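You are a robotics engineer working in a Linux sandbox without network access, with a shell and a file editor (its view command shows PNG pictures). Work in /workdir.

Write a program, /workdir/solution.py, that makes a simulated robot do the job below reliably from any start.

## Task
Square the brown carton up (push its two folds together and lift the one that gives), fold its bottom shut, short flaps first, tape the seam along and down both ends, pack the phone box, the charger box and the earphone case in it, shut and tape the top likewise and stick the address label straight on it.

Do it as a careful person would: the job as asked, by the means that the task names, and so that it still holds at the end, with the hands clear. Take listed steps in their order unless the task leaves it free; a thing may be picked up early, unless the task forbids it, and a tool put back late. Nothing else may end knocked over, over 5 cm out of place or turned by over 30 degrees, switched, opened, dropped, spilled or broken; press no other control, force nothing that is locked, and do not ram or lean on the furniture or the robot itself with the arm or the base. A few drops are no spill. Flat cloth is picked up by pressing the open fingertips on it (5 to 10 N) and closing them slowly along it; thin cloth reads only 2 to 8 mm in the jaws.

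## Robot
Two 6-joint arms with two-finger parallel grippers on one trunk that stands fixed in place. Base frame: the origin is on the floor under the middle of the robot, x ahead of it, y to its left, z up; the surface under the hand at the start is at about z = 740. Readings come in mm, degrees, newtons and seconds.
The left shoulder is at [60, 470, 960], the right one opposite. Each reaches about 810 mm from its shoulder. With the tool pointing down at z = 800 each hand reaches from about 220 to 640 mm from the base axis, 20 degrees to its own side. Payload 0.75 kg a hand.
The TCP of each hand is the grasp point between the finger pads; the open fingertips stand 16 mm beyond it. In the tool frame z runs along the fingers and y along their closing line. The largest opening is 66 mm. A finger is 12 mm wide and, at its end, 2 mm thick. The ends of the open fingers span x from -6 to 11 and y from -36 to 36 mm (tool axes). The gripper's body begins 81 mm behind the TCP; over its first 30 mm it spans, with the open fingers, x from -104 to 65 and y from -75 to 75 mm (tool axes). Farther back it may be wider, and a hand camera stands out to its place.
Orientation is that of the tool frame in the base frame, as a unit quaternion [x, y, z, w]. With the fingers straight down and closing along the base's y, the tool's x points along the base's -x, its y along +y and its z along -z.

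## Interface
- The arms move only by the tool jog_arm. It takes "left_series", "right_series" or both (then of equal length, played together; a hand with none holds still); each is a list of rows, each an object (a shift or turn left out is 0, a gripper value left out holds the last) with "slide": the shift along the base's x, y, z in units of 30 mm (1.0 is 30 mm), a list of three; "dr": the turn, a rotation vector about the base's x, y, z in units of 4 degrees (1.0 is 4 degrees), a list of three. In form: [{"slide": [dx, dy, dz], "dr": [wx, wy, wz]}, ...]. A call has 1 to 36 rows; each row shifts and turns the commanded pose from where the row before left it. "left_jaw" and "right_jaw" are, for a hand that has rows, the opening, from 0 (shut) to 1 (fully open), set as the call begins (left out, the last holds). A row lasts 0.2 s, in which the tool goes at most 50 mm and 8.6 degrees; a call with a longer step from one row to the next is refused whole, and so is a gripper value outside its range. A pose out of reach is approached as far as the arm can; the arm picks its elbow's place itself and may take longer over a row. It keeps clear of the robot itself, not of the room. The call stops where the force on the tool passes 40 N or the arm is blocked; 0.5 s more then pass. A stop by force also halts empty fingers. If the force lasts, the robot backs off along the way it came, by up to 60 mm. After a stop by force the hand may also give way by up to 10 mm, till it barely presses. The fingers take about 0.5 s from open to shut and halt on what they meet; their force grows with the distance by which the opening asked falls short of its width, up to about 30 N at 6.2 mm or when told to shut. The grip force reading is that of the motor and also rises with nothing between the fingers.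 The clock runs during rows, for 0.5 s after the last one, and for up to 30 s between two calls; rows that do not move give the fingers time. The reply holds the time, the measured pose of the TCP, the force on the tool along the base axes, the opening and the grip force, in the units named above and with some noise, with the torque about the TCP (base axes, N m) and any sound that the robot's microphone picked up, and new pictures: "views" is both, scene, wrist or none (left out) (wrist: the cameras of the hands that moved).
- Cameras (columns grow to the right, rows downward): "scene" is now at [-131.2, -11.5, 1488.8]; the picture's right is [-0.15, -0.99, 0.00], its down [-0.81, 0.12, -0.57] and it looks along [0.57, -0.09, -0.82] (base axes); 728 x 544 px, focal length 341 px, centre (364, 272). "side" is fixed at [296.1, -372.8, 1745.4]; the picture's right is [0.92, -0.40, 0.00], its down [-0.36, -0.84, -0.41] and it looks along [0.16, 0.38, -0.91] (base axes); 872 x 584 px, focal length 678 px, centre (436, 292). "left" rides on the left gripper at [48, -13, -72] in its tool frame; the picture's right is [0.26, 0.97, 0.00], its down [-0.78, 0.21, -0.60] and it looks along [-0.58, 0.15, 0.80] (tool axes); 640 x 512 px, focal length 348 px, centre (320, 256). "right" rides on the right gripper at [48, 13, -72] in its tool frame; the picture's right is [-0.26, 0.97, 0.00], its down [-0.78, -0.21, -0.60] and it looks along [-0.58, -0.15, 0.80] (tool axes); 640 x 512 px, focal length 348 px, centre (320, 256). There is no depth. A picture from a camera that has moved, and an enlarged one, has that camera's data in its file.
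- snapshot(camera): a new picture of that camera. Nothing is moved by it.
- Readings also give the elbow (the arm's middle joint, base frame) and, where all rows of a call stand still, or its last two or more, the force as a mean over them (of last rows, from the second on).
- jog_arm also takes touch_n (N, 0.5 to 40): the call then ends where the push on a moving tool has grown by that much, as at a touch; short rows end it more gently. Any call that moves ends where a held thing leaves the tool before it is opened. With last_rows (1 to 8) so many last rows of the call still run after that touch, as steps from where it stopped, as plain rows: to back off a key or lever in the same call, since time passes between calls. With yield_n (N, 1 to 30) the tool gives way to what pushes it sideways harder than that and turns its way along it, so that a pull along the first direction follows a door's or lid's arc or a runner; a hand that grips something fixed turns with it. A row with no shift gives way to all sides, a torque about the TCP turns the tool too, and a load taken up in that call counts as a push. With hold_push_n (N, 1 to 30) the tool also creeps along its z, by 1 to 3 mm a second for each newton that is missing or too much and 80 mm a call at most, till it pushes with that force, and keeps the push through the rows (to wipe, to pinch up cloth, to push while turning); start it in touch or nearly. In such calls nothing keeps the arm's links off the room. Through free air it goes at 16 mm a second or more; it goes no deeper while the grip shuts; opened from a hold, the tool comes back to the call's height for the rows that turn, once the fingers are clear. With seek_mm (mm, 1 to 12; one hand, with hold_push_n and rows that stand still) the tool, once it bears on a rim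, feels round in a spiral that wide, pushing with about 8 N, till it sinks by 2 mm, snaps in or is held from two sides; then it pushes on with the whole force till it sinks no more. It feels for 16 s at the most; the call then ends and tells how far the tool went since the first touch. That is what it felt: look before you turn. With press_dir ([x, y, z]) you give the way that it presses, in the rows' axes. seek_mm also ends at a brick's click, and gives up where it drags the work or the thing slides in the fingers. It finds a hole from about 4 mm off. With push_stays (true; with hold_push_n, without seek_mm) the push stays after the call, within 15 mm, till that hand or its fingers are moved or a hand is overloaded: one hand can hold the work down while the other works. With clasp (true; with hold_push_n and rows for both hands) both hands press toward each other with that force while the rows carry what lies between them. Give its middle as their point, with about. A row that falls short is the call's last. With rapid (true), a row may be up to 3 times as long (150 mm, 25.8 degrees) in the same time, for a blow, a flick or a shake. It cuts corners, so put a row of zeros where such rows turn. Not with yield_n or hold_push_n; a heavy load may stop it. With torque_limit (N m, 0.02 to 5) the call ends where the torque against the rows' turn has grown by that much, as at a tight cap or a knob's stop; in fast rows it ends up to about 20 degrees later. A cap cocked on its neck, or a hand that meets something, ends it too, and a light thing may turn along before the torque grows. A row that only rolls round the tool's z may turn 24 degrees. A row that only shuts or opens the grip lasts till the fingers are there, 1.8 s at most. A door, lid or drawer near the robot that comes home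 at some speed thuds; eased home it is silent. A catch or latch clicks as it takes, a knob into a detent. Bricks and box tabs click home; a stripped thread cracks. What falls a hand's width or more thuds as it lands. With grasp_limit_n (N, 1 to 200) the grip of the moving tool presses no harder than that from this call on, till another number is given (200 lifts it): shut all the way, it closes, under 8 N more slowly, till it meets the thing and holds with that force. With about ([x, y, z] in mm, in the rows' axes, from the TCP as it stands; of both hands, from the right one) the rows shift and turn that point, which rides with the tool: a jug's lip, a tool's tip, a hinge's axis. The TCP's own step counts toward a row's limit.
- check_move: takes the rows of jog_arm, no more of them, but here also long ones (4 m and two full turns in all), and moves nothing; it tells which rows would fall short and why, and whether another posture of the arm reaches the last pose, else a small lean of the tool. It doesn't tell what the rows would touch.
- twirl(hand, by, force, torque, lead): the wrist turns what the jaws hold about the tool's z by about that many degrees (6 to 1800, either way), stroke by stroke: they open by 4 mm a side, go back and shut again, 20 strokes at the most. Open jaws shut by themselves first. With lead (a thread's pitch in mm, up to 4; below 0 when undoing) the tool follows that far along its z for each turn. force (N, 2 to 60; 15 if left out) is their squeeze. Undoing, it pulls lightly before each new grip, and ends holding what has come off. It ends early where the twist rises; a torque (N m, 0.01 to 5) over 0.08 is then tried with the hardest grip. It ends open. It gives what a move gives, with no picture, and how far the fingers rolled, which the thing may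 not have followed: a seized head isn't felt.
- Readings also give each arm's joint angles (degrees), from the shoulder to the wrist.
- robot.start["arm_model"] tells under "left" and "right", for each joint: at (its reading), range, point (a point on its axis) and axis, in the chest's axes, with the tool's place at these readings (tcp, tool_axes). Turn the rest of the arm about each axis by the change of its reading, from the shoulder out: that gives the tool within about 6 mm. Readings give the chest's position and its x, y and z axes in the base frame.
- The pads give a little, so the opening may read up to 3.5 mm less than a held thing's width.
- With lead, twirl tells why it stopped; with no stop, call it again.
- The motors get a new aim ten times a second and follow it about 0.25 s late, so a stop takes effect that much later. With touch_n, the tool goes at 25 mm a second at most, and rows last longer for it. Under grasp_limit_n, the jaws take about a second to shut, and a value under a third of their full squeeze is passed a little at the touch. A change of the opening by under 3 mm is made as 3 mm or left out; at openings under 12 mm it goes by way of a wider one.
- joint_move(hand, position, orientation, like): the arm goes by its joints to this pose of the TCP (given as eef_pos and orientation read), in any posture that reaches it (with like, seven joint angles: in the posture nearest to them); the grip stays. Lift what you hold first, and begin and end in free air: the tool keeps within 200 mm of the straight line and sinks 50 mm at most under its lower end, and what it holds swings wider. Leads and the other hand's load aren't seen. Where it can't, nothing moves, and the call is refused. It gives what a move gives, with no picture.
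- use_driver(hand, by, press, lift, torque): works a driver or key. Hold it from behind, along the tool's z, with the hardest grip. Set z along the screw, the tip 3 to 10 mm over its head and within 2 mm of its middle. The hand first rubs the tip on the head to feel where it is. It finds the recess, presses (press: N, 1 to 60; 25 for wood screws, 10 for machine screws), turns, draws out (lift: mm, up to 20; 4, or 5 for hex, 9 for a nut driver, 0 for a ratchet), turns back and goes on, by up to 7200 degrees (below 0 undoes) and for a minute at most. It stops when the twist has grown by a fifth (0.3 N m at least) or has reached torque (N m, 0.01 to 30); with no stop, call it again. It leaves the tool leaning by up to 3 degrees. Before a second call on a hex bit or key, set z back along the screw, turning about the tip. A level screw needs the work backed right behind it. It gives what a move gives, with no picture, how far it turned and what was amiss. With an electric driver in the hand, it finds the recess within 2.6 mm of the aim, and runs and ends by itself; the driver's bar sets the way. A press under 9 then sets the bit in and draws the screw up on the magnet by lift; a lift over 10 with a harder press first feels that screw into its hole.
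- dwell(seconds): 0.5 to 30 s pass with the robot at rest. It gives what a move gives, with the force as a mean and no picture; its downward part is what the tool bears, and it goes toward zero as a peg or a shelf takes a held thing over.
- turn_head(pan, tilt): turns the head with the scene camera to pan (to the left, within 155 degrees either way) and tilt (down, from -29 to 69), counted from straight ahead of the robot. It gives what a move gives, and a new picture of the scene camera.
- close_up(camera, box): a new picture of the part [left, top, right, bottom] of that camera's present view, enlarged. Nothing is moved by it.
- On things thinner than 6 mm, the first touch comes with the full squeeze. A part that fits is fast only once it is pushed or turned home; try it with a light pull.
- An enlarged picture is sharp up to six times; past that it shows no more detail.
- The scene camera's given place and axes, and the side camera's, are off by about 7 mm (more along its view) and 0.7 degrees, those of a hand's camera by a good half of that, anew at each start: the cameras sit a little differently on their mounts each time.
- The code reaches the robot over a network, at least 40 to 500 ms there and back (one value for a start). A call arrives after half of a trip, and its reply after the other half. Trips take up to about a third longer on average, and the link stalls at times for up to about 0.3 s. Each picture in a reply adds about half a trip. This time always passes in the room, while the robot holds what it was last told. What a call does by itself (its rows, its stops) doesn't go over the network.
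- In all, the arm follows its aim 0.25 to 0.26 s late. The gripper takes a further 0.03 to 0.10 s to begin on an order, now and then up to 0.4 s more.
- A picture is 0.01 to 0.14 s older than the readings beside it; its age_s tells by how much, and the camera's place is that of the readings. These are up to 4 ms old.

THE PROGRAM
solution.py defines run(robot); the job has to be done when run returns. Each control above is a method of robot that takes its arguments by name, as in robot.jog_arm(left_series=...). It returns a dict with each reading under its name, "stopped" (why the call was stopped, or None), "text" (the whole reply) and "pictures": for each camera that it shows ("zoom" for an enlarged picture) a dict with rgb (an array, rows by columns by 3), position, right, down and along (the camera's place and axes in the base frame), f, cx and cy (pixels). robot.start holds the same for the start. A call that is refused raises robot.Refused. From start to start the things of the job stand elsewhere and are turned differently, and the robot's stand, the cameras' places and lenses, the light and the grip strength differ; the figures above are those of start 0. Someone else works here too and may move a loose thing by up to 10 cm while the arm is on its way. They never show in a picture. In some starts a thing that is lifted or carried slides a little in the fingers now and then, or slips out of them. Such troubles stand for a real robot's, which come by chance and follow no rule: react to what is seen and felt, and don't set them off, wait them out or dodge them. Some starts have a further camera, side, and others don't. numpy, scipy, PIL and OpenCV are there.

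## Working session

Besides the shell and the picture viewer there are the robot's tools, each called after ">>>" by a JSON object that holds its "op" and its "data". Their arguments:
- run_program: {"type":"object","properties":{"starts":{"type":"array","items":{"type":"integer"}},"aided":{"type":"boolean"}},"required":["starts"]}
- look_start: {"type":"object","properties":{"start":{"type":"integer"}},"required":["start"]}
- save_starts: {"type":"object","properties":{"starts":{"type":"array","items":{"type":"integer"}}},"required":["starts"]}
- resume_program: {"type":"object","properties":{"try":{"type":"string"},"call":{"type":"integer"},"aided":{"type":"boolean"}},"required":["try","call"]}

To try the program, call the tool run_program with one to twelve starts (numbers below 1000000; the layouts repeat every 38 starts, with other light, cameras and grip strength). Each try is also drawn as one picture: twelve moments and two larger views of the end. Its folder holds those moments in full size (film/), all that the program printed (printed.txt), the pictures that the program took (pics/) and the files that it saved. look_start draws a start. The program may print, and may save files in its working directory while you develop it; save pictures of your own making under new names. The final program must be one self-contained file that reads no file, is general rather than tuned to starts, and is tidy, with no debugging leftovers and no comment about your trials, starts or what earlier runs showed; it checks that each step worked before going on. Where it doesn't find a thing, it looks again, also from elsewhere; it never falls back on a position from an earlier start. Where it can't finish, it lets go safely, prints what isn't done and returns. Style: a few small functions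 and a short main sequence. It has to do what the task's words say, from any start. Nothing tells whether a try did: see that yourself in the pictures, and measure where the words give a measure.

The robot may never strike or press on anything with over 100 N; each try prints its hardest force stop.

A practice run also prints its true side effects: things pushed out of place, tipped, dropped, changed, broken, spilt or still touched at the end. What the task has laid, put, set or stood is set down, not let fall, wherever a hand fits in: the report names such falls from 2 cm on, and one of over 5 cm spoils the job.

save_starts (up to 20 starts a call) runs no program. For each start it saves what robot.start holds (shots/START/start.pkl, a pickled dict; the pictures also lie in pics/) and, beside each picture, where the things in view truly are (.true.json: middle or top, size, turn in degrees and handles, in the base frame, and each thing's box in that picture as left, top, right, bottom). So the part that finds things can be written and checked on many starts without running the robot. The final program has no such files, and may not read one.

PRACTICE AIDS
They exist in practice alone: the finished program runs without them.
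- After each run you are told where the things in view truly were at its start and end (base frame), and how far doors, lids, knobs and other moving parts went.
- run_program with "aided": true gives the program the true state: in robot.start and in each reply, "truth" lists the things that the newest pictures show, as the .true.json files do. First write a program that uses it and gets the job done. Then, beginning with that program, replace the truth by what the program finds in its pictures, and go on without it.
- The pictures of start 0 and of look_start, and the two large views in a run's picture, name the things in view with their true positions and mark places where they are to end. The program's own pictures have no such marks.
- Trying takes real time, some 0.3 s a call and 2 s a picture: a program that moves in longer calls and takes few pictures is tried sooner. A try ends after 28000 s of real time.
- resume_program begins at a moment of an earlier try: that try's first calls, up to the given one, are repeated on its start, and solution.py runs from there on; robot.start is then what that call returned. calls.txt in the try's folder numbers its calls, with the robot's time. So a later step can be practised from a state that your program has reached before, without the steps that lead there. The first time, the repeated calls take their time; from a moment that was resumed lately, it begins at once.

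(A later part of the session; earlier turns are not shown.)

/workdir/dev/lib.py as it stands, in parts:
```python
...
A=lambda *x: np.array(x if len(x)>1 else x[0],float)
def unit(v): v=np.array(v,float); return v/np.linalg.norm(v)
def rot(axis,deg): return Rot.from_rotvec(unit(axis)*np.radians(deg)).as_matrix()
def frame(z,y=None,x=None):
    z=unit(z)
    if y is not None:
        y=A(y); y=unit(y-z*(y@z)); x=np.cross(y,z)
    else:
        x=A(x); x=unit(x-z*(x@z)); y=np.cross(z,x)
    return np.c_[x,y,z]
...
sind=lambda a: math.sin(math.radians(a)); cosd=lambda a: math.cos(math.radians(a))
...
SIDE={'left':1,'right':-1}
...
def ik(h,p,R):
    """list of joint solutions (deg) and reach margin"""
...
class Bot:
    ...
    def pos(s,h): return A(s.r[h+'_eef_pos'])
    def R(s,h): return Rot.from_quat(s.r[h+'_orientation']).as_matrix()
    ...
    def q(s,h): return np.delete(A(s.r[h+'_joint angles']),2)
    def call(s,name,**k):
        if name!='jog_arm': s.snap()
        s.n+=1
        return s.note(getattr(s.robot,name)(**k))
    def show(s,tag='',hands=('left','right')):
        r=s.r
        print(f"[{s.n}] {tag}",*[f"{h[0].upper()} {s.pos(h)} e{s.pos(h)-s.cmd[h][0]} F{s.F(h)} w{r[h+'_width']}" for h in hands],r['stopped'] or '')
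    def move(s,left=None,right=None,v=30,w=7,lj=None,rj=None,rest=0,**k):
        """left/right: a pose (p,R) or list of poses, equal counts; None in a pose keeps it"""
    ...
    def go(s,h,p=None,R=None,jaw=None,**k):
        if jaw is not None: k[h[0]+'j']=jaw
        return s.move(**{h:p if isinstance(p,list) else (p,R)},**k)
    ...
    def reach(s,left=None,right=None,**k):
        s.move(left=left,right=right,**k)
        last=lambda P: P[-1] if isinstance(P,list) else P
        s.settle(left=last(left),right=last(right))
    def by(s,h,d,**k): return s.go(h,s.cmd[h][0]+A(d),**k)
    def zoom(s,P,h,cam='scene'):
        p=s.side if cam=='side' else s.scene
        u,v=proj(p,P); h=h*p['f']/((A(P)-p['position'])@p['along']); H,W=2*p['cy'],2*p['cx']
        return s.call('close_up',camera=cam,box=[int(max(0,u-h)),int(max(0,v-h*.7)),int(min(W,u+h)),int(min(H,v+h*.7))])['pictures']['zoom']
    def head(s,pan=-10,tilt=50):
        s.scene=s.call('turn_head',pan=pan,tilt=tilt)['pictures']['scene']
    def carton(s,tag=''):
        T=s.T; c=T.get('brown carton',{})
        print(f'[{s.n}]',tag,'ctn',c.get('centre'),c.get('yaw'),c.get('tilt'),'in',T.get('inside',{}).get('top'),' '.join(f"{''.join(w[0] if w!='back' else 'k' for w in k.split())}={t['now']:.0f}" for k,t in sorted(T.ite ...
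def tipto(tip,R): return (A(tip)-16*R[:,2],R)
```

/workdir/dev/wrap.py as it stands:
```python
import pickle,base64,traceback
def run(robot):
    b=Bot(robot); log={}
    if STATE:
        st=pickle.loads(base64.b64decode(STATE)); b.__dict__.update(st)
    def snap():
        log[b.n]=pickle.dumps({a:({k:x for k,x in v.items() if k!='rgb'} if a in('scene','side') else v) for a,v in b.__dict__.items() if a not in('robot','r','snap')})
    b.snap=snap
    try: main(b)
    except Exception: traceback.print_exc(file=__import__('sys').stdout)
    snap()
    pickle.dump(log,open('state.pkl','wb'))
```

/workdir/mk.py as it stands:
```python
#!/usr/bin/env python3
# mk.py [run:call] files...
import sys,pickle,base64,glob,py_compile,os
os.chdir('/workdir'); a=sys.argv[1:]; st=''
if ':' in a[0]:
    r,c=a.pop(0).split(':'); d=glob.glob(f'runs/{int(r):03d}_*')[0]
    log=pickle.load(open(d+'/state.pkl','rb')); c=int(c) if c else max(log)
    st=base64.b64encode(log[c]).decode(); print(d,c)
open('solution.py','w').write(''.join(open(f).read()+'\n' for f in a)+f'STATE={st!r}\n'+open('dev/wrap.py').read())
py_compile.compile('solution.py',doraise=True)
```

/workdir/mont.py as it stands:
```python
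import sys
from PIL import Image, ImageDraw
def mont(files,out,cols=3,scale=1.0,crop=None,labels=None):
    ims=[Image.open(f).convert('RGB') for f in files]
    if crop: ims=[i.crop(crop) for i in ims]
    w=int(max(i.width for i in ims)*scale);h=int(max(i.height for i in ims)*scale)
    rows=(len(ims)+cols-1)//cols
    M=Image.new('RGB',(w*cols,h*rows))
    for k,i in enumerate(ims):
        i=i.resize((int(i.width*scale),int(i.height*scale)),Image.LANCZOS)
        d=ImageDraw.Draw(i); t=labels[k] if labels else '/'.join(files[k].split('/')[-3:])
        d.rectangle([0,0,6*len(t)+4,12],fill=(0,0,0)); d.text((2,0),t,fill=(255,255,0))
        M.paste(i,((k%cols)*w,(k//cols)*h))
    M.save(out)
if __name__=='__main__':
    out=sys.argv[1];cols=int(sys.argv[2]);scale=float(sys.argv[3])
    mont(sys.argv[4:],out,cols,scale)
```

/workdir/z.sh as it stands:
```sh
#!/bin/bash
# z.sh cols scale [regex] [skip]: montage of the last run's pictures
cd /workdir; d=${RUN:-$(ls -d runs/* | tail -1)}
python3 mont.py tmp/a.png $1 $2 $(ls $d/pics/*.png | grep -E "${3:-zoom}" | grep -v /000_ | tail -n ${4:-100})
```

```bash
cd /workdir; cat dev/e6.py; cat dev/e4.py; ls runs; cat shots/25/*scene*.true.json 2>/dev/null | head -100; ls shots/25 shots/25/*
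```

```text
def main(b):
    RL=frame((0,-1,-1.1),x=(0,1,-1))
    RR=frame((0,0.5,-1),x=(0,-1,0))
    b.move(left=tipto((430,-15,860),RL),right=tipto((430,-425,860),RR),lj=0.8,rj=0.8)
    b.head(-10,50)
    b.reach(left=(A(430,-5,762),RL),right=(A(430,-430,759),RR))
    b.move(left=(b.cmd['left'][0]+(0,-22,-2),None),right=(b.cmd['right'][0]+(0,18,0),None),v=4,rest=1)
    p0=b.cmd['right'][0]+(0,6,0)
    arc=lambda a:(p0+(0,150*(1-cosd(a)),140*(sind(a)-sind(2))),RR)
    b.go('right',[arc(a) for a in range(5,96,5)],v=12); b.carton()
    b.move(left=[(b.cmd['left'][0]+(0,40,30),None),(A(330,200,1000),DOWN)],right=[(arc(95)[0]+(0,-80,20),None),(A(330,-380,1000),None)]); b.carton()
    f=b.T['back bottom flap']; print(f)
    R=frame(rot(Z,15)@(X*cosd(10)-Z*sind(10)),y=Z)
    if R[1,0]>0: R=frame(R[:,2],y=-Z)
    P=A(f['centre'])+(-10,15,0)
    for RR in (R,frame(R[:,2],y=-R[:,1])): print(ik('right',P,RR),ik('right',P-60*R[:,2],RR))
    b.go('right',[(P-60*R[:,2]+(0,0,100),R),(P-60*R[:,2],R)],jaw=0.6); b.show('pre',['right'])
    b.reach(right=(P,R),v=15); b.show('in',['right']); b.zoom((400,-180,850),250)
    b.by('right',(0,0,0),jaw=0,rest=4); b.carton(); b.show()
    b.by('right',(0,0,60),v=10); b.carton('lift')
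    R2=rot(Y,80)@R
    b.go('right',(500,-150,1020),R2,v=15,w=5,rest=2); b.carton('up'); b.zoom((430,-150,900),250)
    b.go('right',(500,-150,955),v=8,rest=2); b.carton('down'); b.show()
    b.by('right',(0,0,0),jaw=0.5,rest=3); b.by('right',-80*R2[:,2]);b.carton('free'); b.zoom((430,-150,900),250)
def gun(b,tag=''):
    t=b.T['blue tape gun']; R=b.R('right'); p=b.pos('right')
    print(f'[{b.n}]',tag,'gun',t['centre'],t['yaw'],t['tilt'],'in tool: c',R.T@(A(t['centre'])-p),'h',R.T@(A(t['handles'][0])-p),'F',b.F('right'),'T',b.r['right_wrist_torque'],'w',b.r['right_width'],b.r['right_grip_force'],'e',p-b.cmd['right'][0])
def main(b):
    b.head(-25,45)
    t=b.T['blue tape gun']; u=rot(Z,t['yaw'])@X; v=np.cross(Z,u); a=30
    R=frame(-Z*cosd(a)+u*sind(a),y=v); P=A(t['handles'][0])+u*35-Z*3
    b.go('left',(300,300,1050),DOWN)
    b.go('right',P-R[:,2]*120,R,jaw=1); b.call('snapshot',camera='right')
    b.reach(right=(P,R),v=15); gun(b,'open'); b.call('snapshot',camera='right')
    b.by('right',(0,0,0),jaw=0,rest=5); gun(b,'shut'); b.call('snapshot',camera='right')
    b.by('right',(0,0,60),v=8,rest=2); gun(b,'lift'); b.call('snapshot',camera='right')
    b.zoom((464,-543,820),200)
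    b.by('right',(0,100,150),v=15,rest=2); gun(b,'lift')
    G=np.c_[u,v,Z]; Rg=G.T@R
    G2=np.c_[-Z,X,np.cross(-Z,X)]
    b.go('right',(520,-330,1020),G2@Rg,v=15,w=5,rest=2); gun(b,'up'); b.call('snapshot',camera='right')
    b.zoom((500,-330,900),260); b.zoom((500,-330,900),260,'side')
    print(b.q('right'))
002_start1
004_start25
005_start25
006_start25
007_start25
008_start25
009_start25
010_start25
011_start25
012_start25
013_start25
014_start25
shots/25/start.pkl

shots/25:
pics
start.pkl

shots/25/pics:
000_left.json
000_left.png
000_left.true.json
000_right.json
000_right.png
000_right.true.json
000_scene.json
000_scene.png
000_scene.true.json
000_side.json
000_side.png
000_side.true.json
```

```bash
cd /workdir; python3 -c "
import json
for t in json.load(open('shots/25/pics/000_side.true.json')): print(json.dumps(t))
" | cut -c1-600; ls runs/014_start25 runs/014_start25/film
```

```text
"time_s"
"things"
runs/014_start25:
calls.txt
film
film.png
pics
printed.txt
solution.py
state.pkl

runs/014_start25/film:
00_0s.png
01_5s.png
02_10s.png
03_10s.png
04_21s.png
05_26s.png
06_32s.png
07_38s.png
08_45s.png
09_45s.png
10_51s.png
11_53s.png
```

View /workdir/shots/25/pics/000_side.png

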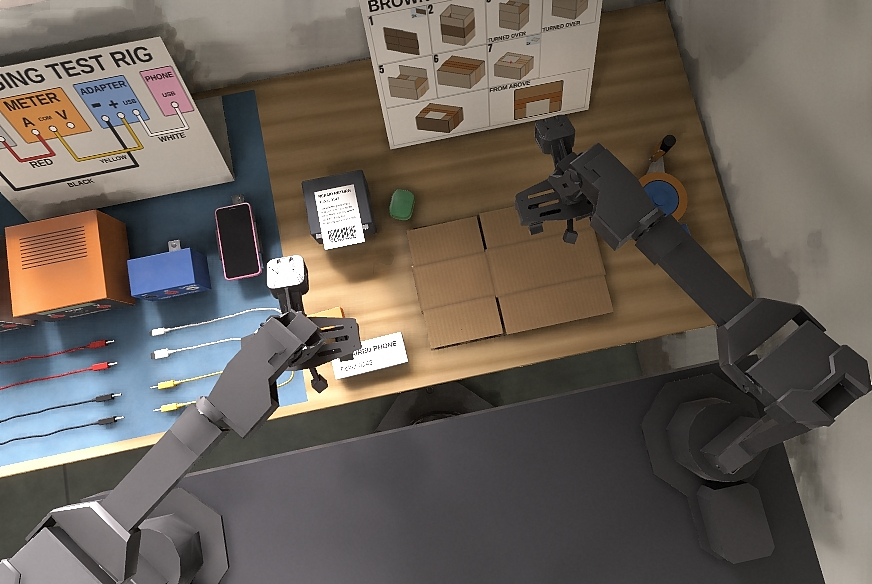

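View /workdir/start0/pics/000_scene.png

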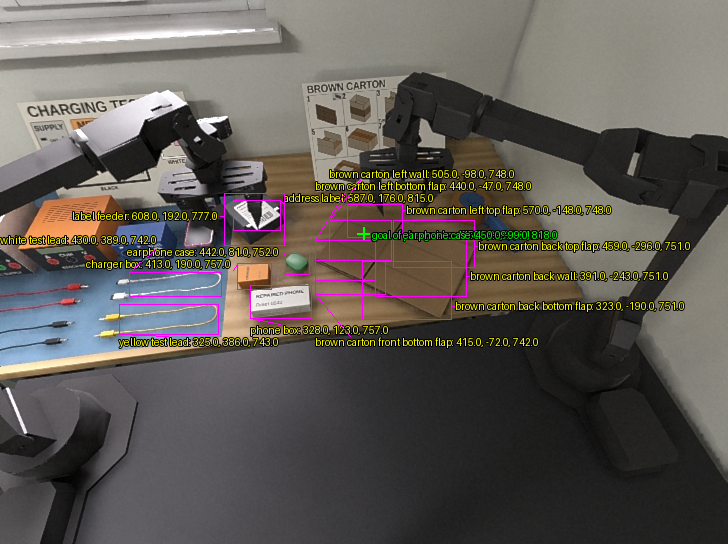

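```bash
cd /workdir; python3 -c "
import json
for t in json.load(open('shots/25/pics/000_side.true.json'))['things']: 
    if 'carton' in t['name'] or 'gun' in t['name'] or 'label' in t['name'] or 'tape' in t['name'] or 'box' in t['name'] or 'goal' in t['name'] or 'case' in t['name']:
        t.pop('box',None); print(json.dumps(t))
" | cut -c1-420; cat dev/e3.py; cat dev/e5.py
```

```text
{"name": "brown carton", "centre": [430.0, -145.0, 742.0], "size": [220.0, 96.0, 4.0], "yaw": -90.0, "tilt": 0, "foot_top_z": [740.0, 743.0]}
{"name": "phone box", "centre": [320.0, 80.0, 757.0], "size": [140.0, 58.0, 34.0], "yaw": -88.0, "tilt": 0, "foot_top_z": [740.0, 774.0]}
{"name": "brown carton inside", "top": [388.0, -145.0, 818.0], "size": [208.0, 138.0], "yaw": -90.0}
{"name": "charger box", "centre": [396.0, 152.0, 757.0], "size": [50.0, 75.0, 34.0], "yaw": 4.0, "tilt": 0, "foot_top_z": [740.0, 774.0]}
{"name": "earphone case", "centre": [604.0, -40.0, 752.0], "size": [46.0, 58.0, 24.0], "yaw": -114.0, "tilt": 0, "foot_top_z": [740.0, 764.0]}
{"name": "address label", "centre": [585.0, 80.0, 815.0], "size": [76.0, 114.0, 0.0], "yaw": -90.0, "tilt": 0, "foot_top_z": [814.0, 816.0]}
{"name": "brown carton back wall", "centre": [430.0, -295.0, 751.0], "moves": "turns", "axis": [-1.0, 0.0, 0.0], "pivot": [430.0, -405.0, 749.0], "now": 178.0, "shut_open": [90.0, 0.0]}
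{"name": "brown carton back top flap", "centre": [516.0, -295.0, 751.0], "handles": [[546.0, -295.0, 751.0]], "moves": "turns", "axis": [0.0, 1.0, 0.0], "pivot": [478.0, -295.0, 751.0], "now": 0.0, "shut_open": [90.0, 0.0]}
{"name": "brown carton back bottom flap", "centre": [344.0, -295.0, 751.0], "handles": [[314.0, -331.0, 751.0]], "moves": "turns", "axis": [0.0, -1.0, 0.0], "pivot": [382.0, -295.0, 751.0], "now": 0.0, "shut_open": [90.0, 0.0]}
{"name": "brown carton front top flap", "centre": [516.0, -145.0, 742.0], "handles": [[546.0, -145.0, 742.0]], "moves": "turns", "axis": [0.0, -1.0, 0.0], "pivot": [478.0, -145.0, 742.0], "now": 0.0, "shut_open": [90.0, 0.0]}
{"name": "brown carton left wall", "centre": [430.0, -110.0, 748.0], "moves": "turns", "axis": [-1.0, 0.0, 0.0], "pivot": [430.0, -185.0, 749.0], "now": 2.0, "shut_open": [90.0, 0.0]}
{"name": "brown carton left top flap", "centre": [512.0, -110.0, 748.0], "handles": [[542.0, -110.0, 748.0]], "moves": "turns", "axis": [0.0, 1.0, -0.03], "pivot": [474.0, -110.0, 748.0], "now": 0.0, "shut_open": [90.0, 0.0]}
{"name": "brown carton front bottom flap", "centre": [344.0, -145.0, 742.0], "handles": [[314.0, -109.0, 742.0]], "moves": "turns", "axis": [0.0, 1.0, 0.0], "pivot": [382.0, -145.0, 742.0], "now": 0.0, "shut_open": [90.0, 0.0]}
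{"name": "brown carton left bottom flap", "centre": [348.0, -110.0, 748.0], "handles": [[318.0, -134.0, 749.0]], "moves": "turns", "axis": [0.0, -1.0, 0.03], "pivot": [386.0, -110.0, 748.0], "now": 0.0, "shut_open": [90.0, 0.0]}
{"name": "blue tape gun", "centre": [464.0, -543.0, 769.0], "size": [307.0, 125.0, 58.0], "yaw": 5.0, "tilt": 0, "foot_top_z": [740.0, 798.0], "handles": [[372.0, -568.0, 769.0]]}
def main(b):
    RL=frame((0,-1,-1.1),x=(0,1,-1))
    RR=frame((0,0.5,-1),x=(0,-1,0))
    b.move(left=tipto((430,-15,860),RL),right=tipto((430,-425,860),RR),lj=0.8,rj=0.8)
    b.head(-10,50)
    b.reach(left=(A(430,-5,762),RL),right=(A(430,-430,759),RR)); b.show()
    b.move(left=(b.cmd['left'][0]+(0,-22,-2),None),right=(b.cmd['right'][0]+(0,18,0),None),v=4,rest=1); b.show()
    p0=b.cmd['right'][0]+(0,6,0)
    arc=lambda a:(p0+(0,150*(1-cosd(a)),140*(sind(a)-sind(2))),RR)
    b.go('right',[arc(a) for a in range(5,91,5)],v=12); b.show()
    b.zoom((430,-200,780),300); b.carton()
    for a in (90,100,110,120):
        b.go('right',*arc(a),v=8); b.show(str(a)); b.carton()
        b.go('right',arc(a)[0]+(0,-70,10),v=8); b.carton('released')
        b.call('dwell',seconds=10); b.carton('later')
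        b.go('right',arc(a)[0]+(0,-20,0),v=8)
    b.zoom((430,-200,780),300); b.carton()
def main(b):
    RL=frame((0.3,-0.6,-1),x=(0,1,-1))
    b.go('left',*tipto((430,-80,800),RL),jaw=1)
    b.go('left',*tipto((430,-80,745),RL),v=10)
    grip_from_truth(b,gun_frame(-X,0)); print(b.grip)
    for y,al in ((-370,60),(-300,-30),(-230,80)):
        G=gun_frame(-X,al)
        b.go('right',*gun_pose(b,(530,y,810),G),rest=1); grip_from_truth(b)
        b.go('right',*gun_pose(b,(530,y,790),G),v=10); gshow(b)
        b.go('right',*gun_pose(b,(530,y,745),G),v=5,rest=3); gshow(b,'press')
        b.go('right',*gun_pose(b,(430,y,745),G),v=5); gshow(b,'drag')
        b.go('right',*gun_pose(b,(420,y,810),G),v=5); gshow(b,'up')
        b.zoom((470,-290,790),170,'side')
```

View /workdir/runs/014_start25/film.png

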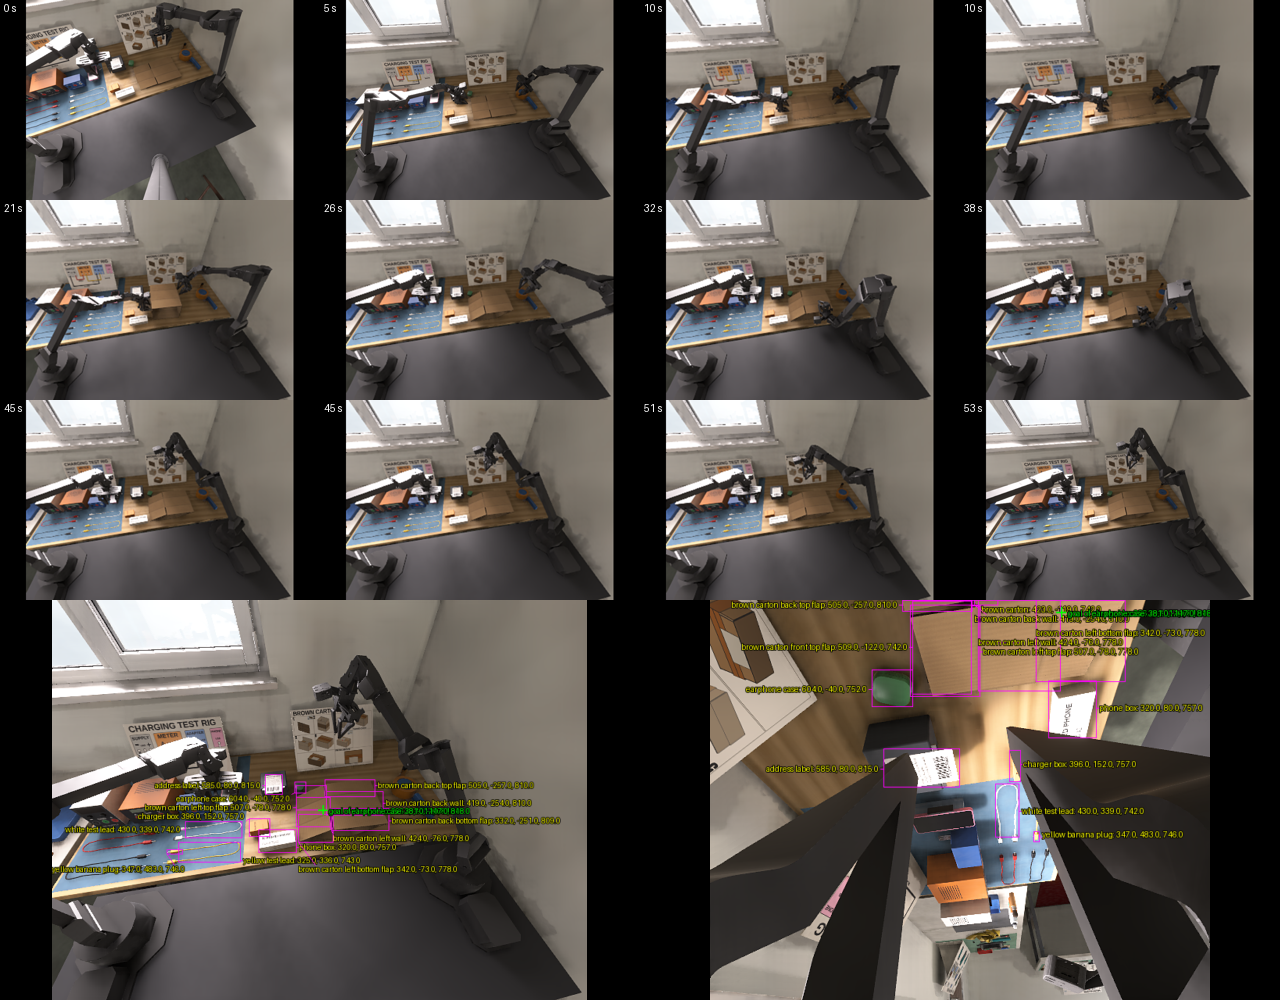

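```bash
cd /workdir; cat >> dev/lib.py <<'E'
def hug(C,ax,f,D,e,up=(1,1)):
    """poses of both hands clasping along ax (right->left); f fingertip line; e tilt; up: +1 mount on the high side"""
    out={}; ax=unit(ax); f=unit(f); n=np.cross(ax,f)
    for h,s,u,ee in(('left',1,up[0],e[0]),('right',-1,up[1],e[1])):
        z=-s*ax*cosd(ee)+n*sind(ee); R=frame(z,x=u*(n*cosd(ee)+s*ax*sind(ee)))
        out[h]=tipto(A(C)+s*ax*D,R)
    return out
def both(L): return {h:[P[h] for P in L] for h in SIDE}
E
cat > dev/e7.py <<'E'
def main(b):
    RL=frame((0,-1,-1.1),x=(0,1,-1))
    RR=frame((0,0.5,-1),x=(0,-1,0))
    b.move(left=tipto((430,-15,860),RL),right=tipto((430,-425,860),RR),lj=0.8,rj=0.8)
    b.head(-10,50)
    b.reach(left=(A(430,-5,762),RL),right=(A(430,-430,759),RR))
    b.move(left=(b.cmd['left'][0]+(0,-22,-2),None),right=(b.cmd['right'][0]+(0,18,0),None),v=4,rest=1)
    p0=b.cmd['right'][0]+(0,6,0)
    arc=lambda a:(p0+(0,150*(1-cosd(a)),140*(sind(a)-sind(2))),RR)
    b.go('right',[arc(a) for a in range(5,96,5)],v=12); b.carton()
    b.by('right',(0,-80,10),v=8); b.carton('rel')
    b.by('left',(0,25,10),v=8); b.carton('left off')
    c=A(b.T['brown carton']['centre']); th=b.T['left wall']['now']
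    C=c+(0,-77*cosd(th),77*sind(th)); print(C)
    H=hug(C,Y,X,150,(25,25))
    print([ik(h,*H[h]) for h in H],b.q('left'),b.q('right'))
    b.move(left=[(b.cmd['left'][0]+(0,20,60),None),H['left']],right=[(b.cmd['right'][0]+(0,-40,0),None),H['right']],v=15); b.carton('pre')
    b.reach(**hug(C,Y,X,125,(25,25))); b.show(); b.carton()
    b.zoom(C,250)
    for D in (115,108,100):
        b.move(**hug(C,Y,X,D,(25,25)),v=4,rest=2); b.show(str(D)); b.carton()
    b.move(**hug(C+(0,0,90),Y,X,D,(25,25)),v=10,rest=1); b.show('lift'); b.carton()
    C2=A(400,-150,910)
    b.move(**both([hug(C+(0,0,90)+(C2-C-(0,0,90))*a/90,Y,rot(Y,a)@X,D,(25-a/4,25-a/4)) for a in range(10,91,10)]),w=5,rest=1); b.show('rolled'); b.carton()
    b.zoom(C2,250)
    b.move(**hug((400,-150,862),Y,-Z,D,(2,2)),v=6,rest=1); b.show('down'); b.carton()
    b.move(**hug((400,-150,866),Y,-Z,150,(2,2)),v=6,rest=1); b.show('free'); b.carton()
    b.zoom(C2,250);b.zoom(C2,250,'side')
E
./mk.py dev/lib.py dev/g.py dev/e7.py
```

```text
(no output)
```

>>> {"op": "run_program", "data": {"starts": [25], "aided": true}}

```text
start 25: the program ran to its end; ended at 55 s after 25 calls; force stops 0; side effects: none; picture: runs/015_start25/film.png
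truly, at the start (base frame, mm): brown carton middle [430.0, -145.0, 742.0], turned -90.0 degrees; phone box middle [320.0, 80.0, 757.0], turned -88.0 degrees; brown carton inside top [388.0, -145.0, 818.0], turned -90.0 degrees; charger box middle [396.0, 152.0, 757.0], turned 4.0 degrees; earphone case middle [604.0, -40.0, 752.0], turned -114.0 degrees; address label middle [585.0, 80.0, 815.0], turned -90.0 degrees; brown carton back wall middle [430.0, -295.0, 751.0], turned to 178.0 degrees (shut 90.0, open 0.0); brown carton back top flap middle [516.0, -295.0, 751.0], turned to 0.0 degrees (shut 90.0, open 0.0); brown carton back bottom flap middle [344.0, -295.0, 751.0], turned to 0.0 degrees (shut 90.0, open 0.0); brown carton front top flap middle [516.0, -145.0, 742.0], turned to 0.0 degrees (shut 90.0, open 0.0); brown carton left wall middle [430.0, -110.0, 748.0], turned to 2.0 degrees (shut 90.0, open 0.0); brown carton left top flap middle [512.0, -110.0, 748.0], turned to 0.0 degrees (shut 90.0, open 0.0); brown carton front bottom flap middle [344.0, -145.0, 742.0], turned to 0.0 degrees (shut 90.0, open 0.0); brown carton left bottom flap middle [348.0, -110.0, 748.0], turned to 0.0 degrees (shut 90.0, open 0.0); blue tape gun middle [464.0, -543.0, 769.0], turned 5.0 degrees; yellow test lead middle [325.0, 336.0, 743.0]
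truly, at the end (base frame, mm): brown carton middle [419.0, -129.0, 742.0], turned -91.0 degrees; phone box middle [320.0, 80.0, 757.0], turned -88.0 degrees; brown carton inside top [377.0, -128.0, 818.0], turned -91.0 degrees; charger box middle [396.0, 152.0, 757.0], turned 4.0 degrees; earphone case middle [604.0, -40.0, 752.0], turned -114.0 degrees; address label middle [585.0, 80.0, 815.0], turned -90.0 degrees; brown carton back wall middle [416.0, -272.0, 793.0], turned to 161.7 degrees (shut 90.0, open 0.0); brown carton back bottom flap middle [330.0, -270.0, 793.0], turned to 0.0 degrees (shut 90.0, open 0.0); brown carton right bottom flap middle [333.0, -309.0, 765.0], turned to -0.0 degrees (shut 90.0, open 0.0); brown carton back top flap middle [502.0, -273.0, 793.0], turned to 0.0 degrees (shut 90.0, open 0.0); brown carton left wall middle [420.0, -90.0, 769.0], turned to 18.3 degrees (shut 90.0, open 0.0); brown carton left bottom flap middle [338.0, -88.0, 769.0], turned to -0.0 degrees (shut 90.0, open 0.0); brown carton left top flap middle [503.0, -92.0, 769.0], turned to -0.0 degrees (shut 90.0, open 0.0); brown carton front bottom flap middle [333.0, -127.0, 742.0], turned to 0.0 degrees (shut 90.0, open 0.0); brown carton front top flap middle [506.0, -131.0, 742.0], turned to 0.0 degrees (shut 90.0, open 0.0); label feeder middle [611.0, 80.0, 777.0], turned -90.0 degrees
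truly, parts that move: brown carton back wall turns from 90 (shut) to 0 (open) degrees: 178 at the start, 88.9 to 178 on the way, 161.7 at the end; brown carton back top flap turns from 90 (shut) to 0 (open) degrees: 0 at the start, 0 to 0 on the way, 0 at the end; brown carton back bottom flap turns from 90 (shut) to 0 (open) degrees: 0 at the start, 0 to 0 on the way, 0 at the end; brown carton front top flap turns from 90 (shut) to 0 (open) degrees: 0 at the start, 0 to 0 on the way, 0 at the end; brown carton left wall turns from 90 (shut) to 0 (open) degrees: 2 at the start, 2 to 91.1 on the way, 18.3 at the end; brown carton left top flap turns from 90 (shut) to 0 (open) degrees: 0 at the start, 0 to 0 on the way, -0 at the end; brown carton front bottom flap turns from 90 (shut) to 0 (open) degrees: 0 at the start, 0 to 0 on the way, 0 at the end; brown carton left bottom flap turns from 90 (shut) to 0 (open) degrees: 0 at the start, 0 to 0 on the way, -0 at the end
])], 134.35992130391128), ([array([  -8. ,   35.5,  116.6,   70.9,   71.7, -150.8]), array([  -8. ,   35.5,  116.6, -109.1,  -71.7,   29.2])], 238.0561704480205)] [ 43.2  51.9  76.7  58.4  36.8 -91.9] [  7.7  14.  109.   32.   59.1 -99.1]
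[12] pre ctn [419.0, -132.0, 742.0] -91.0 0 in [377.0, -131.0, 818.0] kbf=0 ktf=0 kw=155 fbf=0 ftf=-0 lbf=-0 ltf=-0 lw=25
[14]  L [420.5 -35.8 818.7] e[-1.8  1.9 -2.3] F[-6.9  6.2  4.2] w52.8 R [ 419.6 -315.2  820.9] e[-2.6 -1.3  4.6] F[-6.  -0.2  4.2] w52.8 
[14]  ctn [419.0, -131.0, 742.0] -91.0 0 in [377.0, -131.0, 818.0] kbf=0 ktf=0 kw=156 fbf=0 ftf=-0 lbf=-0 ltf=-0 lw=24
[16] 115 L [418.5 -42.9 818.5] e[-1.5  2.7 -1.1] F[-6.5  6.4  3.3] w52.8 R [ 420.3 -305.8  820.7] e[ 0.3 -1.1  1.1] F[ 2.6 -0.2 -0.7] w52.8 
[16]  ctn [419.0, -131.0, 742.0] -91.0 0 in [377.0, -131.0, 818.0] kbf=0 ktf=0 kw=156 fbf=0 ftf=-0 lbf=-0 ltf=-0 lw=24 rbf=-0
[17] 108 L [419.1 -50.2 819. ] e[-0.9  2.4 -0.6] F[-7.2  6.6  4.1] w52.8 R [ 419.3 -298.8  820. ] e[-0.7 -1.1  0.4] F[ 4.1 -1.  -1.1] w52.8 
[17]  ctn [419.0, -131.0, 742.0] -91.0 0 in [377.0, -131.0, 818.0] kbf=0 ktf=0 kw=156 fbf=0 ftf=-0 lbf=-0 ltf=-0 lw=24 rbf=-0
[18] 100 L [418.7 -57.5 819. ] e[-1.3  3.1 -0.6] F[-7.   6.9  5. ] w52.8 R [ 418.2 -291.9  819.5] e[-1.8 -2.2 -0.1] F[ 4.3 -1.6 -3.3] w52.8 
[18]  ctn [419.0, -130.0, 742.0] -91.0 0 in [377.0, -129.0, 818.0] kbf=0 ktf=0 kw=156 fbf=0 ftf=-0 lbf=-0 ltf=-0 lw=24 rbf=-0
[19] lift L [418.2 -58.2 889.6] e[ -1.8   2.4 -20. ] F[ 2.6 -2.9 -5.4] w52.8 R [ 417.6 -290.3  903.7] e[-2.4 -0.6 -5.9] F[ 2.4  1.1 -6.4] w52.8 
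[19]  ctn [419.0, -129.0, 742.0] -91.0 0 in [377.0, -128.0, 818.0] kbf=0 ktf=0 kw=156 fbf=0 ftf=-0 lbf=-0 ltf=-0 lw=24 rbf=-0
[20] rolled L [399.6 -33.9 895.5] e[ -1.1   0.1 -14.5] F[ 8.1 -6.4 -7.7] w52.8 R [ 401.6 -266.7  908.6] e[ 0.9 -0.7 -1.4] F[ 5.6 -0.4 -4.8] w52.8 
[20]  ctn [419.0, -129.0, 742.0] -91.0 0 in [377.0, -128.0, 818.0] kbf=0 ktf=0 kw=156 fbf=0 ftf=-0 lbf=-0 ltf=-0 lw=24 rbf=-0
[22] down L [399.8 -32.5 861.5] e[-0.8  1.5 -0.5] F[-6.   5.2  5.2] w52.8 R [ 397.5 -266.5  867.9] e[-3.1 -0.5  5.9] F[-5.4 -1.4  5.1] w52.8 
[22]  ctn [419.0, -129.0, 742.0] -91.0 0 in [377.0, -128.0, 818.0] kbf=0 ktf=0 kw=162 fbf=0 ftf=0 lbf=-0 ltf=-0 lw=18 rbf=-0
[23] free L [398.3  17.  854.9] e[ -2.3   1.  -11.1] F[ 6.9 -5.9 -8.7] w52.8 R [ 399.3 -316.6  868.3] e[-1.3 -0.6  2.3] F[-4.3  0.7  3.7] w52.8 
[23]  ctn [419.0, -129.0, 742.0] -91.0 0 in [377.0, -128.0, 818.0] kbf=0 ktf=0 kw=162 fbf=0 ftf=0 lbf=-0 ltf=-0 lw=18 rbf=-0
```

```bash
cd /workdir; head -8 runs/015_start25/printed.txt | cut -c1-250; cat runs/015_start25/calls.txt | head -14 | cut -c1-200; grep -v "^\[.*L \[" runs/00[5-8]_start25/printed.txt | cut -c1-200 | tail -22
```

```text
[9]  ctn [428.0, -144.0, 742.0] -92.0 0 in [386.0, -143.0, 818.0] kbf=0 ktf=0 kw=89 fbf=0 ftf=0 lbf=-0 ltf=0 lw=91
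[10] rel ctn [422.0, -154.0, 742.0] -93.0 0 in [380.0, -152.0, 819.0] kbf=0 ktf=0 kw=110 fbf=0 ftf=0 lbf=-0 ltf=0 lw=70
[11] left off ctn [420.0, -137.0, 746.0] -91.0 2 in [378.0, -133.0, 822.0] kbf=0 ktf=0 kw=120 fbf=0 ftf=0 lbf=-0 ltf=0 lw=60
[ 420.  -175.2  812.9]
[([array([  39.7,   47. ,   89.1,  100.2,   45.1, -131.2]), array([ 39.7,  47. ,  89.1, -79.8, -45.1,  48.8])], 134.35992130391128), ([array([  -8. ,   35.5,  116.6,   70.9,   71.7, -150.8]), array([  -8. ,   35.5,  116.6, -109.1,  -71.7,   29.2])], 
[12] pre ctn [419.0, -132.0, 742.0] -91.0 0 in [377.0, -131.0, 818.0] kbf=0 ktf=0 kw=155 fbf=0 ftf=-0 lbf=-0 ltf=-0 lw=25
[14]  L [420.5 -35.8 818.7] e[-1.8  1.9 -2.3] F[-6.9  6.2  4.2] w52.8 R [ 419.6 -315.2  820.9] e[-2.6 -1.3  4.6] F[-6.  -0.2  4.2] w52.8 
[14]  ctn [419.0, -131.0, 742.0] -91.0 0 in [377.0, -131.0, 818.0] kbf=0 ktf=0 kw=156 fbf=0 ftf=-0 lbf=-0 ltf=-0 lw=24
1 3.6 s jog_arm
2 5.1 s turn_head
3 7.1 s jog_arm
4 8.2 s jog_arm
5 9.2 s jog_arm
6 10.3 s jog_arm
7 12.7 s jog_arm
8 20.9 s jog_arm
9 21.9 s jog_arm
10 25.1 s jog_arm
11 26.8 s jog_arm
12 30.1 s jog_arm
13 31.1 s jog_arm
14 32.2 s jog_arm
runs/006_start25/printed.txt:[5] touch R [ 429.7 -427.8  786.3] e[0. 0. 0.] F[-1.4 -0.2 -2.4] w52.8 stopped in row 4 (right hand): the force on the tool changed by as much as was asked; the commanded 
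runs/006_start25/printed.txt:[6]  ctn [430.0, -145.0, 742.0] -90.0 0 in [388.0, -145.0, 818.0] kbf=0 ktf=0 kw=178 fbf=0 ftf=0 lbf=0 ltf=0 lw=2 rbf=-0
runs/006_start25/printed.txt:[11]  ctn [430.0, -145.0, 742.0] -90.0 0 in [388.0, -145.0, 818.0] kbf=0 ktf=0 kw=178 fbf=0 ftf=0 lbf=0 ltf=0 lw=2 rbf=-0
runs/006_start25/printed.txt:[13]  ctn [430.0, -145.0, 742.0] -90.0 0 in [388.0, -145.0, 818.0] kbf=0 ktf=0 kw=178 fbf=0 ftf=0 lbf=0 ltf=0 lw=2 rbf=-0
runs/006_start25/printed.txt:[15]  ctn [430.0, -145.0, 742.0] -90.0 0 in [388.0, -145.0, 818.0] kbf=0 ktf=0 kw=178 fbf=0 ftf=0 lbf=0 ltf=0 lw=2 rbf=-0
runs/006_start25/printed.txt:[17]  ctn [430.0, -145.0, 742.0] -90.0 0 in [388.0, -145.0, 818.0] kbf=0 ktf=0 kw=178 fbf=0 ftf=0 lbf=0 ltf=0 lw=2 rbf=-0
runs/006_start25/printed.txt:[19]  ctn [430.0, -145.0, 742.0] -90.0 0 in [388.0, -145.0, 818.0] kbf=0 ktf=0 kw=178 fbf=0 ftf=0 lbf=0 ltf=0 lw=2 rbf=-0
runs/006_start25/printed.txt:[21]  ctn [430.0, -145.0, 742.0] -90.0 0 in [388.0, -145.0, 818.0] kbf=0 ktf=0 kw=178 fbf=0 ftf=0 lbf=0 ltf=0 lw=2 rbf=-0
runs/006_start25/printed.txt:[23]  ctn [430.0, -145.0, 742.0] -90.0 0 in [388.0, -145.0, 818.0] kbf=0 ktf=0 kw=178 fbf=0 ftf=0 lbf=0 ltf=0 lw=2 rbf=-0
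runs/006_start25/printed.txt:[25]  ctn [430.0, -145.0, 742.0] -90.0 0 in [388.0, -145.0, 818.0] kbf=0 ktf=0 kw=178 fbf=0 ftf=0 lbf=0 ltf=0 lw=2 rbf=-0
runs/007_start25/printed.txt:STOP 9 stopped in row 2 (left hand): the force on the tool passed its limit at 40 N (the readings are from after the stop); the commanded pose is now the measured one
runs/007_start25/printed.txt:STOP 10 stopped in row 3 (left hand): the force on the tool passed its limit at 43 N (the readings are from after the stop); the commanded pose is now the measured one
runs/007_start25/printed.txt:[11]  ctn [430.0, -145.0, 742.0] -90.0 0 in [388.0, -145.0, 818.0] kbf=0 ktf=0 kw=178 fbf=0 ftf=0 lbf=0 ltf=0 lw=2 rbf=-0
runs/008_start25/printed.txt:[8]  ctn [430.0, -145.0, 742.0] -90.0 0 in [388.0, -145.0, 818.0] kbf=0 ktf=0 kw=178 fbf=0 ftf=0 lbf=0 ltf=0 lw=2 rbf=-0
runs/008_start25/printed.txt:[10]  ctn [430.0, -145.0, 742.0] -90.0 0 in [388.0, -145.0, 818.0] kbf=0 ktf=0 kw=178 fbf=0 ftf=0 lbf=0 ltf=0 lw=2 rbf=-0
runs/008_start25/printed.txt:[12]  ctn [430.0, -144.0, 742.0] -90.0 0 in [388.0, -144.0, 819.0] kbf=0 ktf=0 kw=178 fbf=0 ftf=0 lbf=0 ltf=0 lw=2 rbf=-0
runs/008_start25/printed.txt:[14]  ctn [431.0, -144.0, 747.0] -90.0 3 in [389.0, -140.0, 824.0] kbf=0 ktf=0 kw=178 fbf=0 ftf=0 lbf=0 ltf=0 lw=2 rbf=-0
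runs/008_start25/printed.txt:[16]  ctn [431.0, -143.0, 758.0] -90.0 9 in [389.0, -132.0, 834.0] kbf=0 ktf=0 kw=178 fbf=0 ftf=0 lbf=0 ltf=0 lw=2 rbf=-0
runs/008_start25/printed.txt:[18]  ctn [430.0, -138.0, 767.0] -92.0 13 in [388.0, -119.0, 842.0] kbf=0 ktf=0 kw=178 fbf=0 ftf=0 lbf=0 ltf=0 lw=2 rbf=-0
runs/008_start25/printed.txt:[20]  ctn [430.0, -142.0, 742.0] -92.0 0 in [388.0, -140.0, 818.0] kbf=0 ktf=0 kw=127 fbf=0 ftf=0 lbf=0 ltf=0 lw=53 rbf=-0
runs/008_start25/printed.txt:[22]  ctn [430.0, -142.0, 742.0] -92.0 0 in [388.0, -141.0, 818.0] kbf=0 ktf=0 kw=110 fbf=0 ftf=0 lbf=0 ltf=0 lw=70 rbf=-0 rtf=-0 rw=70
runs/008_start25/printed.txt:[24]  ctn [430.0, -143.0, 742.0] -92.0 0 in [388.0, -141.0, 819.0] kbf=0 ktf=0 kw=92 fbf=0 ftf=0 lbf=0 ltf=0 lw=88 rbf=-0 rtf=-0 rw=88
```

```bash
cd /workdir; cat > dev/e8.py <<'E'
def main(b):
    b.show(); b.carton()
    P=b.pos('left')+16*b.R('left')[:,2]; print(P)
    b.zoom(P,50); b.call('snapshot',camera='left')
    for i in range(5):
        b.by('left',(0,10,0),v=5); b.show(hands=['left']); b.carton()
        if i in(1,3): b.zoom(P,50)
    b.zoom(P,50,'side')
    b.by('right',(0,-80,10),v=8); b.carton('rel')
E
./mk.py 15:9 dev/lib.py dev/g.py dev/e8.py
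```

```text
runs/015_start25 9
```

>>> {"op": "resume_program", "data": {"try": "runs/015_start25", "call": 9, "aided": true}}

```text
start 25: the program ran to its end; ended at 35 s after 11 calls; force stops 0; side effects: none; picture: runs/016_start25/film.png
truly, at the start (base frame, mm): brown carton middle [430.0, -145.0, 742.0], turned -90.0 degrees; phone box middle [320.0, 80.0, 757.0], turned -88.0 degrees; brown carton inside top [388.0, -145.0, 818.0], turned -90.0 degrees; charger box middle [396.0, 152.0, 757.0], turned 4.0 degrees; earphone case middle [604.0, -40.0, 752.0], turned -114.0 degrees; address label middle [585.0, 80.0, 815.0], turned -90.0 degrees; brown carton back wall middle [430.0, -295.0, 751.0], turned to 178.0 degrees (shut 90.0, open 0.0); brown carton back top flap middle [516.0, -295.0, 751.0], turned to 0.0 degrees (shut 90.0, open 0.0); brown carton back bottom flap middle [344.0, -295.0, 751.0], turned to 0.0 degrees (shut 90.0, open 0.0); brown carton front top flap middle [516.0, -145.0, 742.0], turned to 0.0 degrees (shut 90.0, open 0.0); brown carton left wall middle [430.0, -110.0, 748.0], turned to 2.0 degrees (shut 90.0, open 0.0); brown carton left top flap middle [512.0, -110.0, 748.0], turned to 0.0 degrees (shut 90.0, open 0.0); brown carton front bottom flap middle [344.0, -145.0, 742.0], turned to 0.0 degrees (shut 90.0, open 0.0); brown carton left bottom flap middle [348.0, -110.0, 748.0], turned to 0.0 degrees (shut 90.0, open 0.0); blue tape gun middle [464.0, -543.0, 769.0], turned 5.0 degrees; yellow test lead middle [325.0, 336.0, 743.0]
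truly, at the end (base frame, mm): brown carton middle [420.0, -130.0, 742.0], turned -91.0 degrees; phone box middle [320.0, 80.0, 757.0], turned -88.0 degrees; brown carton inside top [378.0, -129.0, 818.0], turned -91.0 degrees; charger box middle [396.0, 152.0, 757.0], turned 4.0 degrees; earphone case middle [604.0, -40.0, 752.0], turned -114.0 degrees; address label middle [585.0, 80.0, 815.0], turned -90.0 degrees; brown carton left wall middle [422.0, -71.0, 799.0], turned to 45.7 degrees (shut 90.0, open 0.0); brown carton back wall middle [418.0, -234.0, 853.0], turned to 134.3 degrees (shut 90.0, open 0.0); brown carton right wall middle [417.0, -294.0, 796.0], turned to 45.7 degrees (shut 90.0, open 0.0); brown carton left bottom flap middle [339.0, -69.0, 799.0], turned to 0.0 degrees (shut 90.0, open 0.0); brown carton back top flap middle [504.0, -236.0, 853.0], turned to 0.0 degrees (shut 90.0, open 0.0); brown carton right top flap middle [499.0, -295.0, 796.0], turned to -0.0 degrees (shut 90.0, open 0.0); brown carton left top flap middle [504.0, -73.0, 799.0], turned to 0.0 degrees (shut 90.0, open 0.0); brown carton back bottom flap middle [332.0, -232.0, 853.0], turned to 0.0 degrees (shut 90.0, open 0.0); brown carton right bottom flap middle [334.0, -292.0, 796.0], turned to -0.0 degrees (shut 90.0, open 0.0); brown carton front bottom flap middle [334.0, -128.0, 742.0], turned to 0.1 degrees (shut 90.0, open 0.0)
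truly, parts that move: brown carton back wall turns from 90 (shut) to 0 (open) degrees: 178 at the start, 83.3 to 178 on the way, 134.3 at the end; brown carton back top flap turns from 90 (shut) to 0 (open) degrees: 0 at the start, 0 to 0 on the way, 0 at the end; brown carton back bottom flap turns from 90 (shut) to 0 (open) degrees: 0 at the start, 0 to 0 on the way, 0 at the end; brown carton front top flap turns from 90 (shut) to 0 (open) degrees: 0 at the start, 0 to 0 on the way, 0 at the end; brown carton left wall turns from 90 (shut) to 0 (open) degrees: 2 at the start, 2 to 96.7 on the way, 45.7 at the end; brown carton left top flap turns from 90 (shut) to 0 (open) degrees: 0 at the start, 0 to 0 on the way, 0 at the end; brown carton front bottom flap turns from 90 (shut) to 0 (open) degrees: 0 at the start, 0 to 0.1 on the way, 0.1 at the end; brown carton left bottom flap turns from 90 (shut) to 0 (open) degrees: 0 at the start, 0 to 0 on the way, 0 at the end
[9]  L [446.  -17.5 762. ] e[16.3 15.6  1.6] F[-4.6 11.7  5.4] w52.8 R [ 442.7 -262.3  906.5] e[  9.3 -16.7  17.1] F[-10.1 -13.   21.9] w53.5 
[9]  ctn [428.0, -144.0, 742.0] -92.0 0 in [386.0, -143.0, 818.0] kbf=0 ktf=0 kw=89 fbf=0 ftf=0 lbf=-0 ltf=0 lw=91
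[446.  -28.2 750.1]
[12]  L [444.9 -13.8 762.1] e[15.2  9.3  1.7] F[ 8.4 -1.2  4.4] w52.8 
[12]  ctn [428.0, -144.0, 742.0] -92.0 0 in [386.0, -143.0, 818.0] kbf=0 ktf=0 kw=87 fbf=0 ftf=0 lbf=-0 ltf=0 lw=93
[13]  L [440.3  -7.5 762. ] e[10.6  5.6  1.6] F[10.5 -7.   1.6] w53.2 
[13]  ctn [427.0, -144.0, 742.0] -91.0 0 in [385.0, -143.0, 818.0] kbf=0 ktf=0 kw=84 fbf=0 ftf=0 lbf=-0 ltf=0 lw=96
[15]  L [434.2  -3.1 761.5] e[4.5 0.  1.1] F[11.1 -9.8 -0.3] w52.8 
[15]  ctn [427.0, -144.0, 742.0] -91.0 0 in [384.0, -143.0, 819.0] kbf=0 ktf=0 kw=84 fbf=0 ftf=0 lbf=-0 ltf=-0 lw=96
[16]  L [429.3   2.4 761.4] e[-0.4 -4.5  1. ] F[  9.5 -10.1  -0.7] w52.8 
[16]  ctn [426.0, -144.0, 742.0] -91.0 0 in [384.0, -143.0, 819.0] kbf=0 ktf=0 kw=84 fbf=0 ftf=0 lbf=-0 ltf=-0 lw=96
[18]  L [425.4   9.2 761.3] e[-4.3 -7.7  0.9] F[  8.7 -10.7  -0.8] w52.8 
[18]  ctn [426.0, -144.0, 742.0] -91.0 0 in [384.0, -143.0, 818.0] kbf=0 ktf=0 kw=83 fbf=0 ftf=0 lbf=-0 ltf=-0 lw=97
[20] rel ctn [420.0, -130.0, 742.0] -91.0 0 in [378.0, -129.0, 818.0] kbf=0 ktf=0 kw=134 fbf=0 ftf=0 lbf=0 ltf=0 lw=46
```

```bash
cd /workdir; ./z.sh 3 0.7 'zoom|left'
```

```text
(no output)
```

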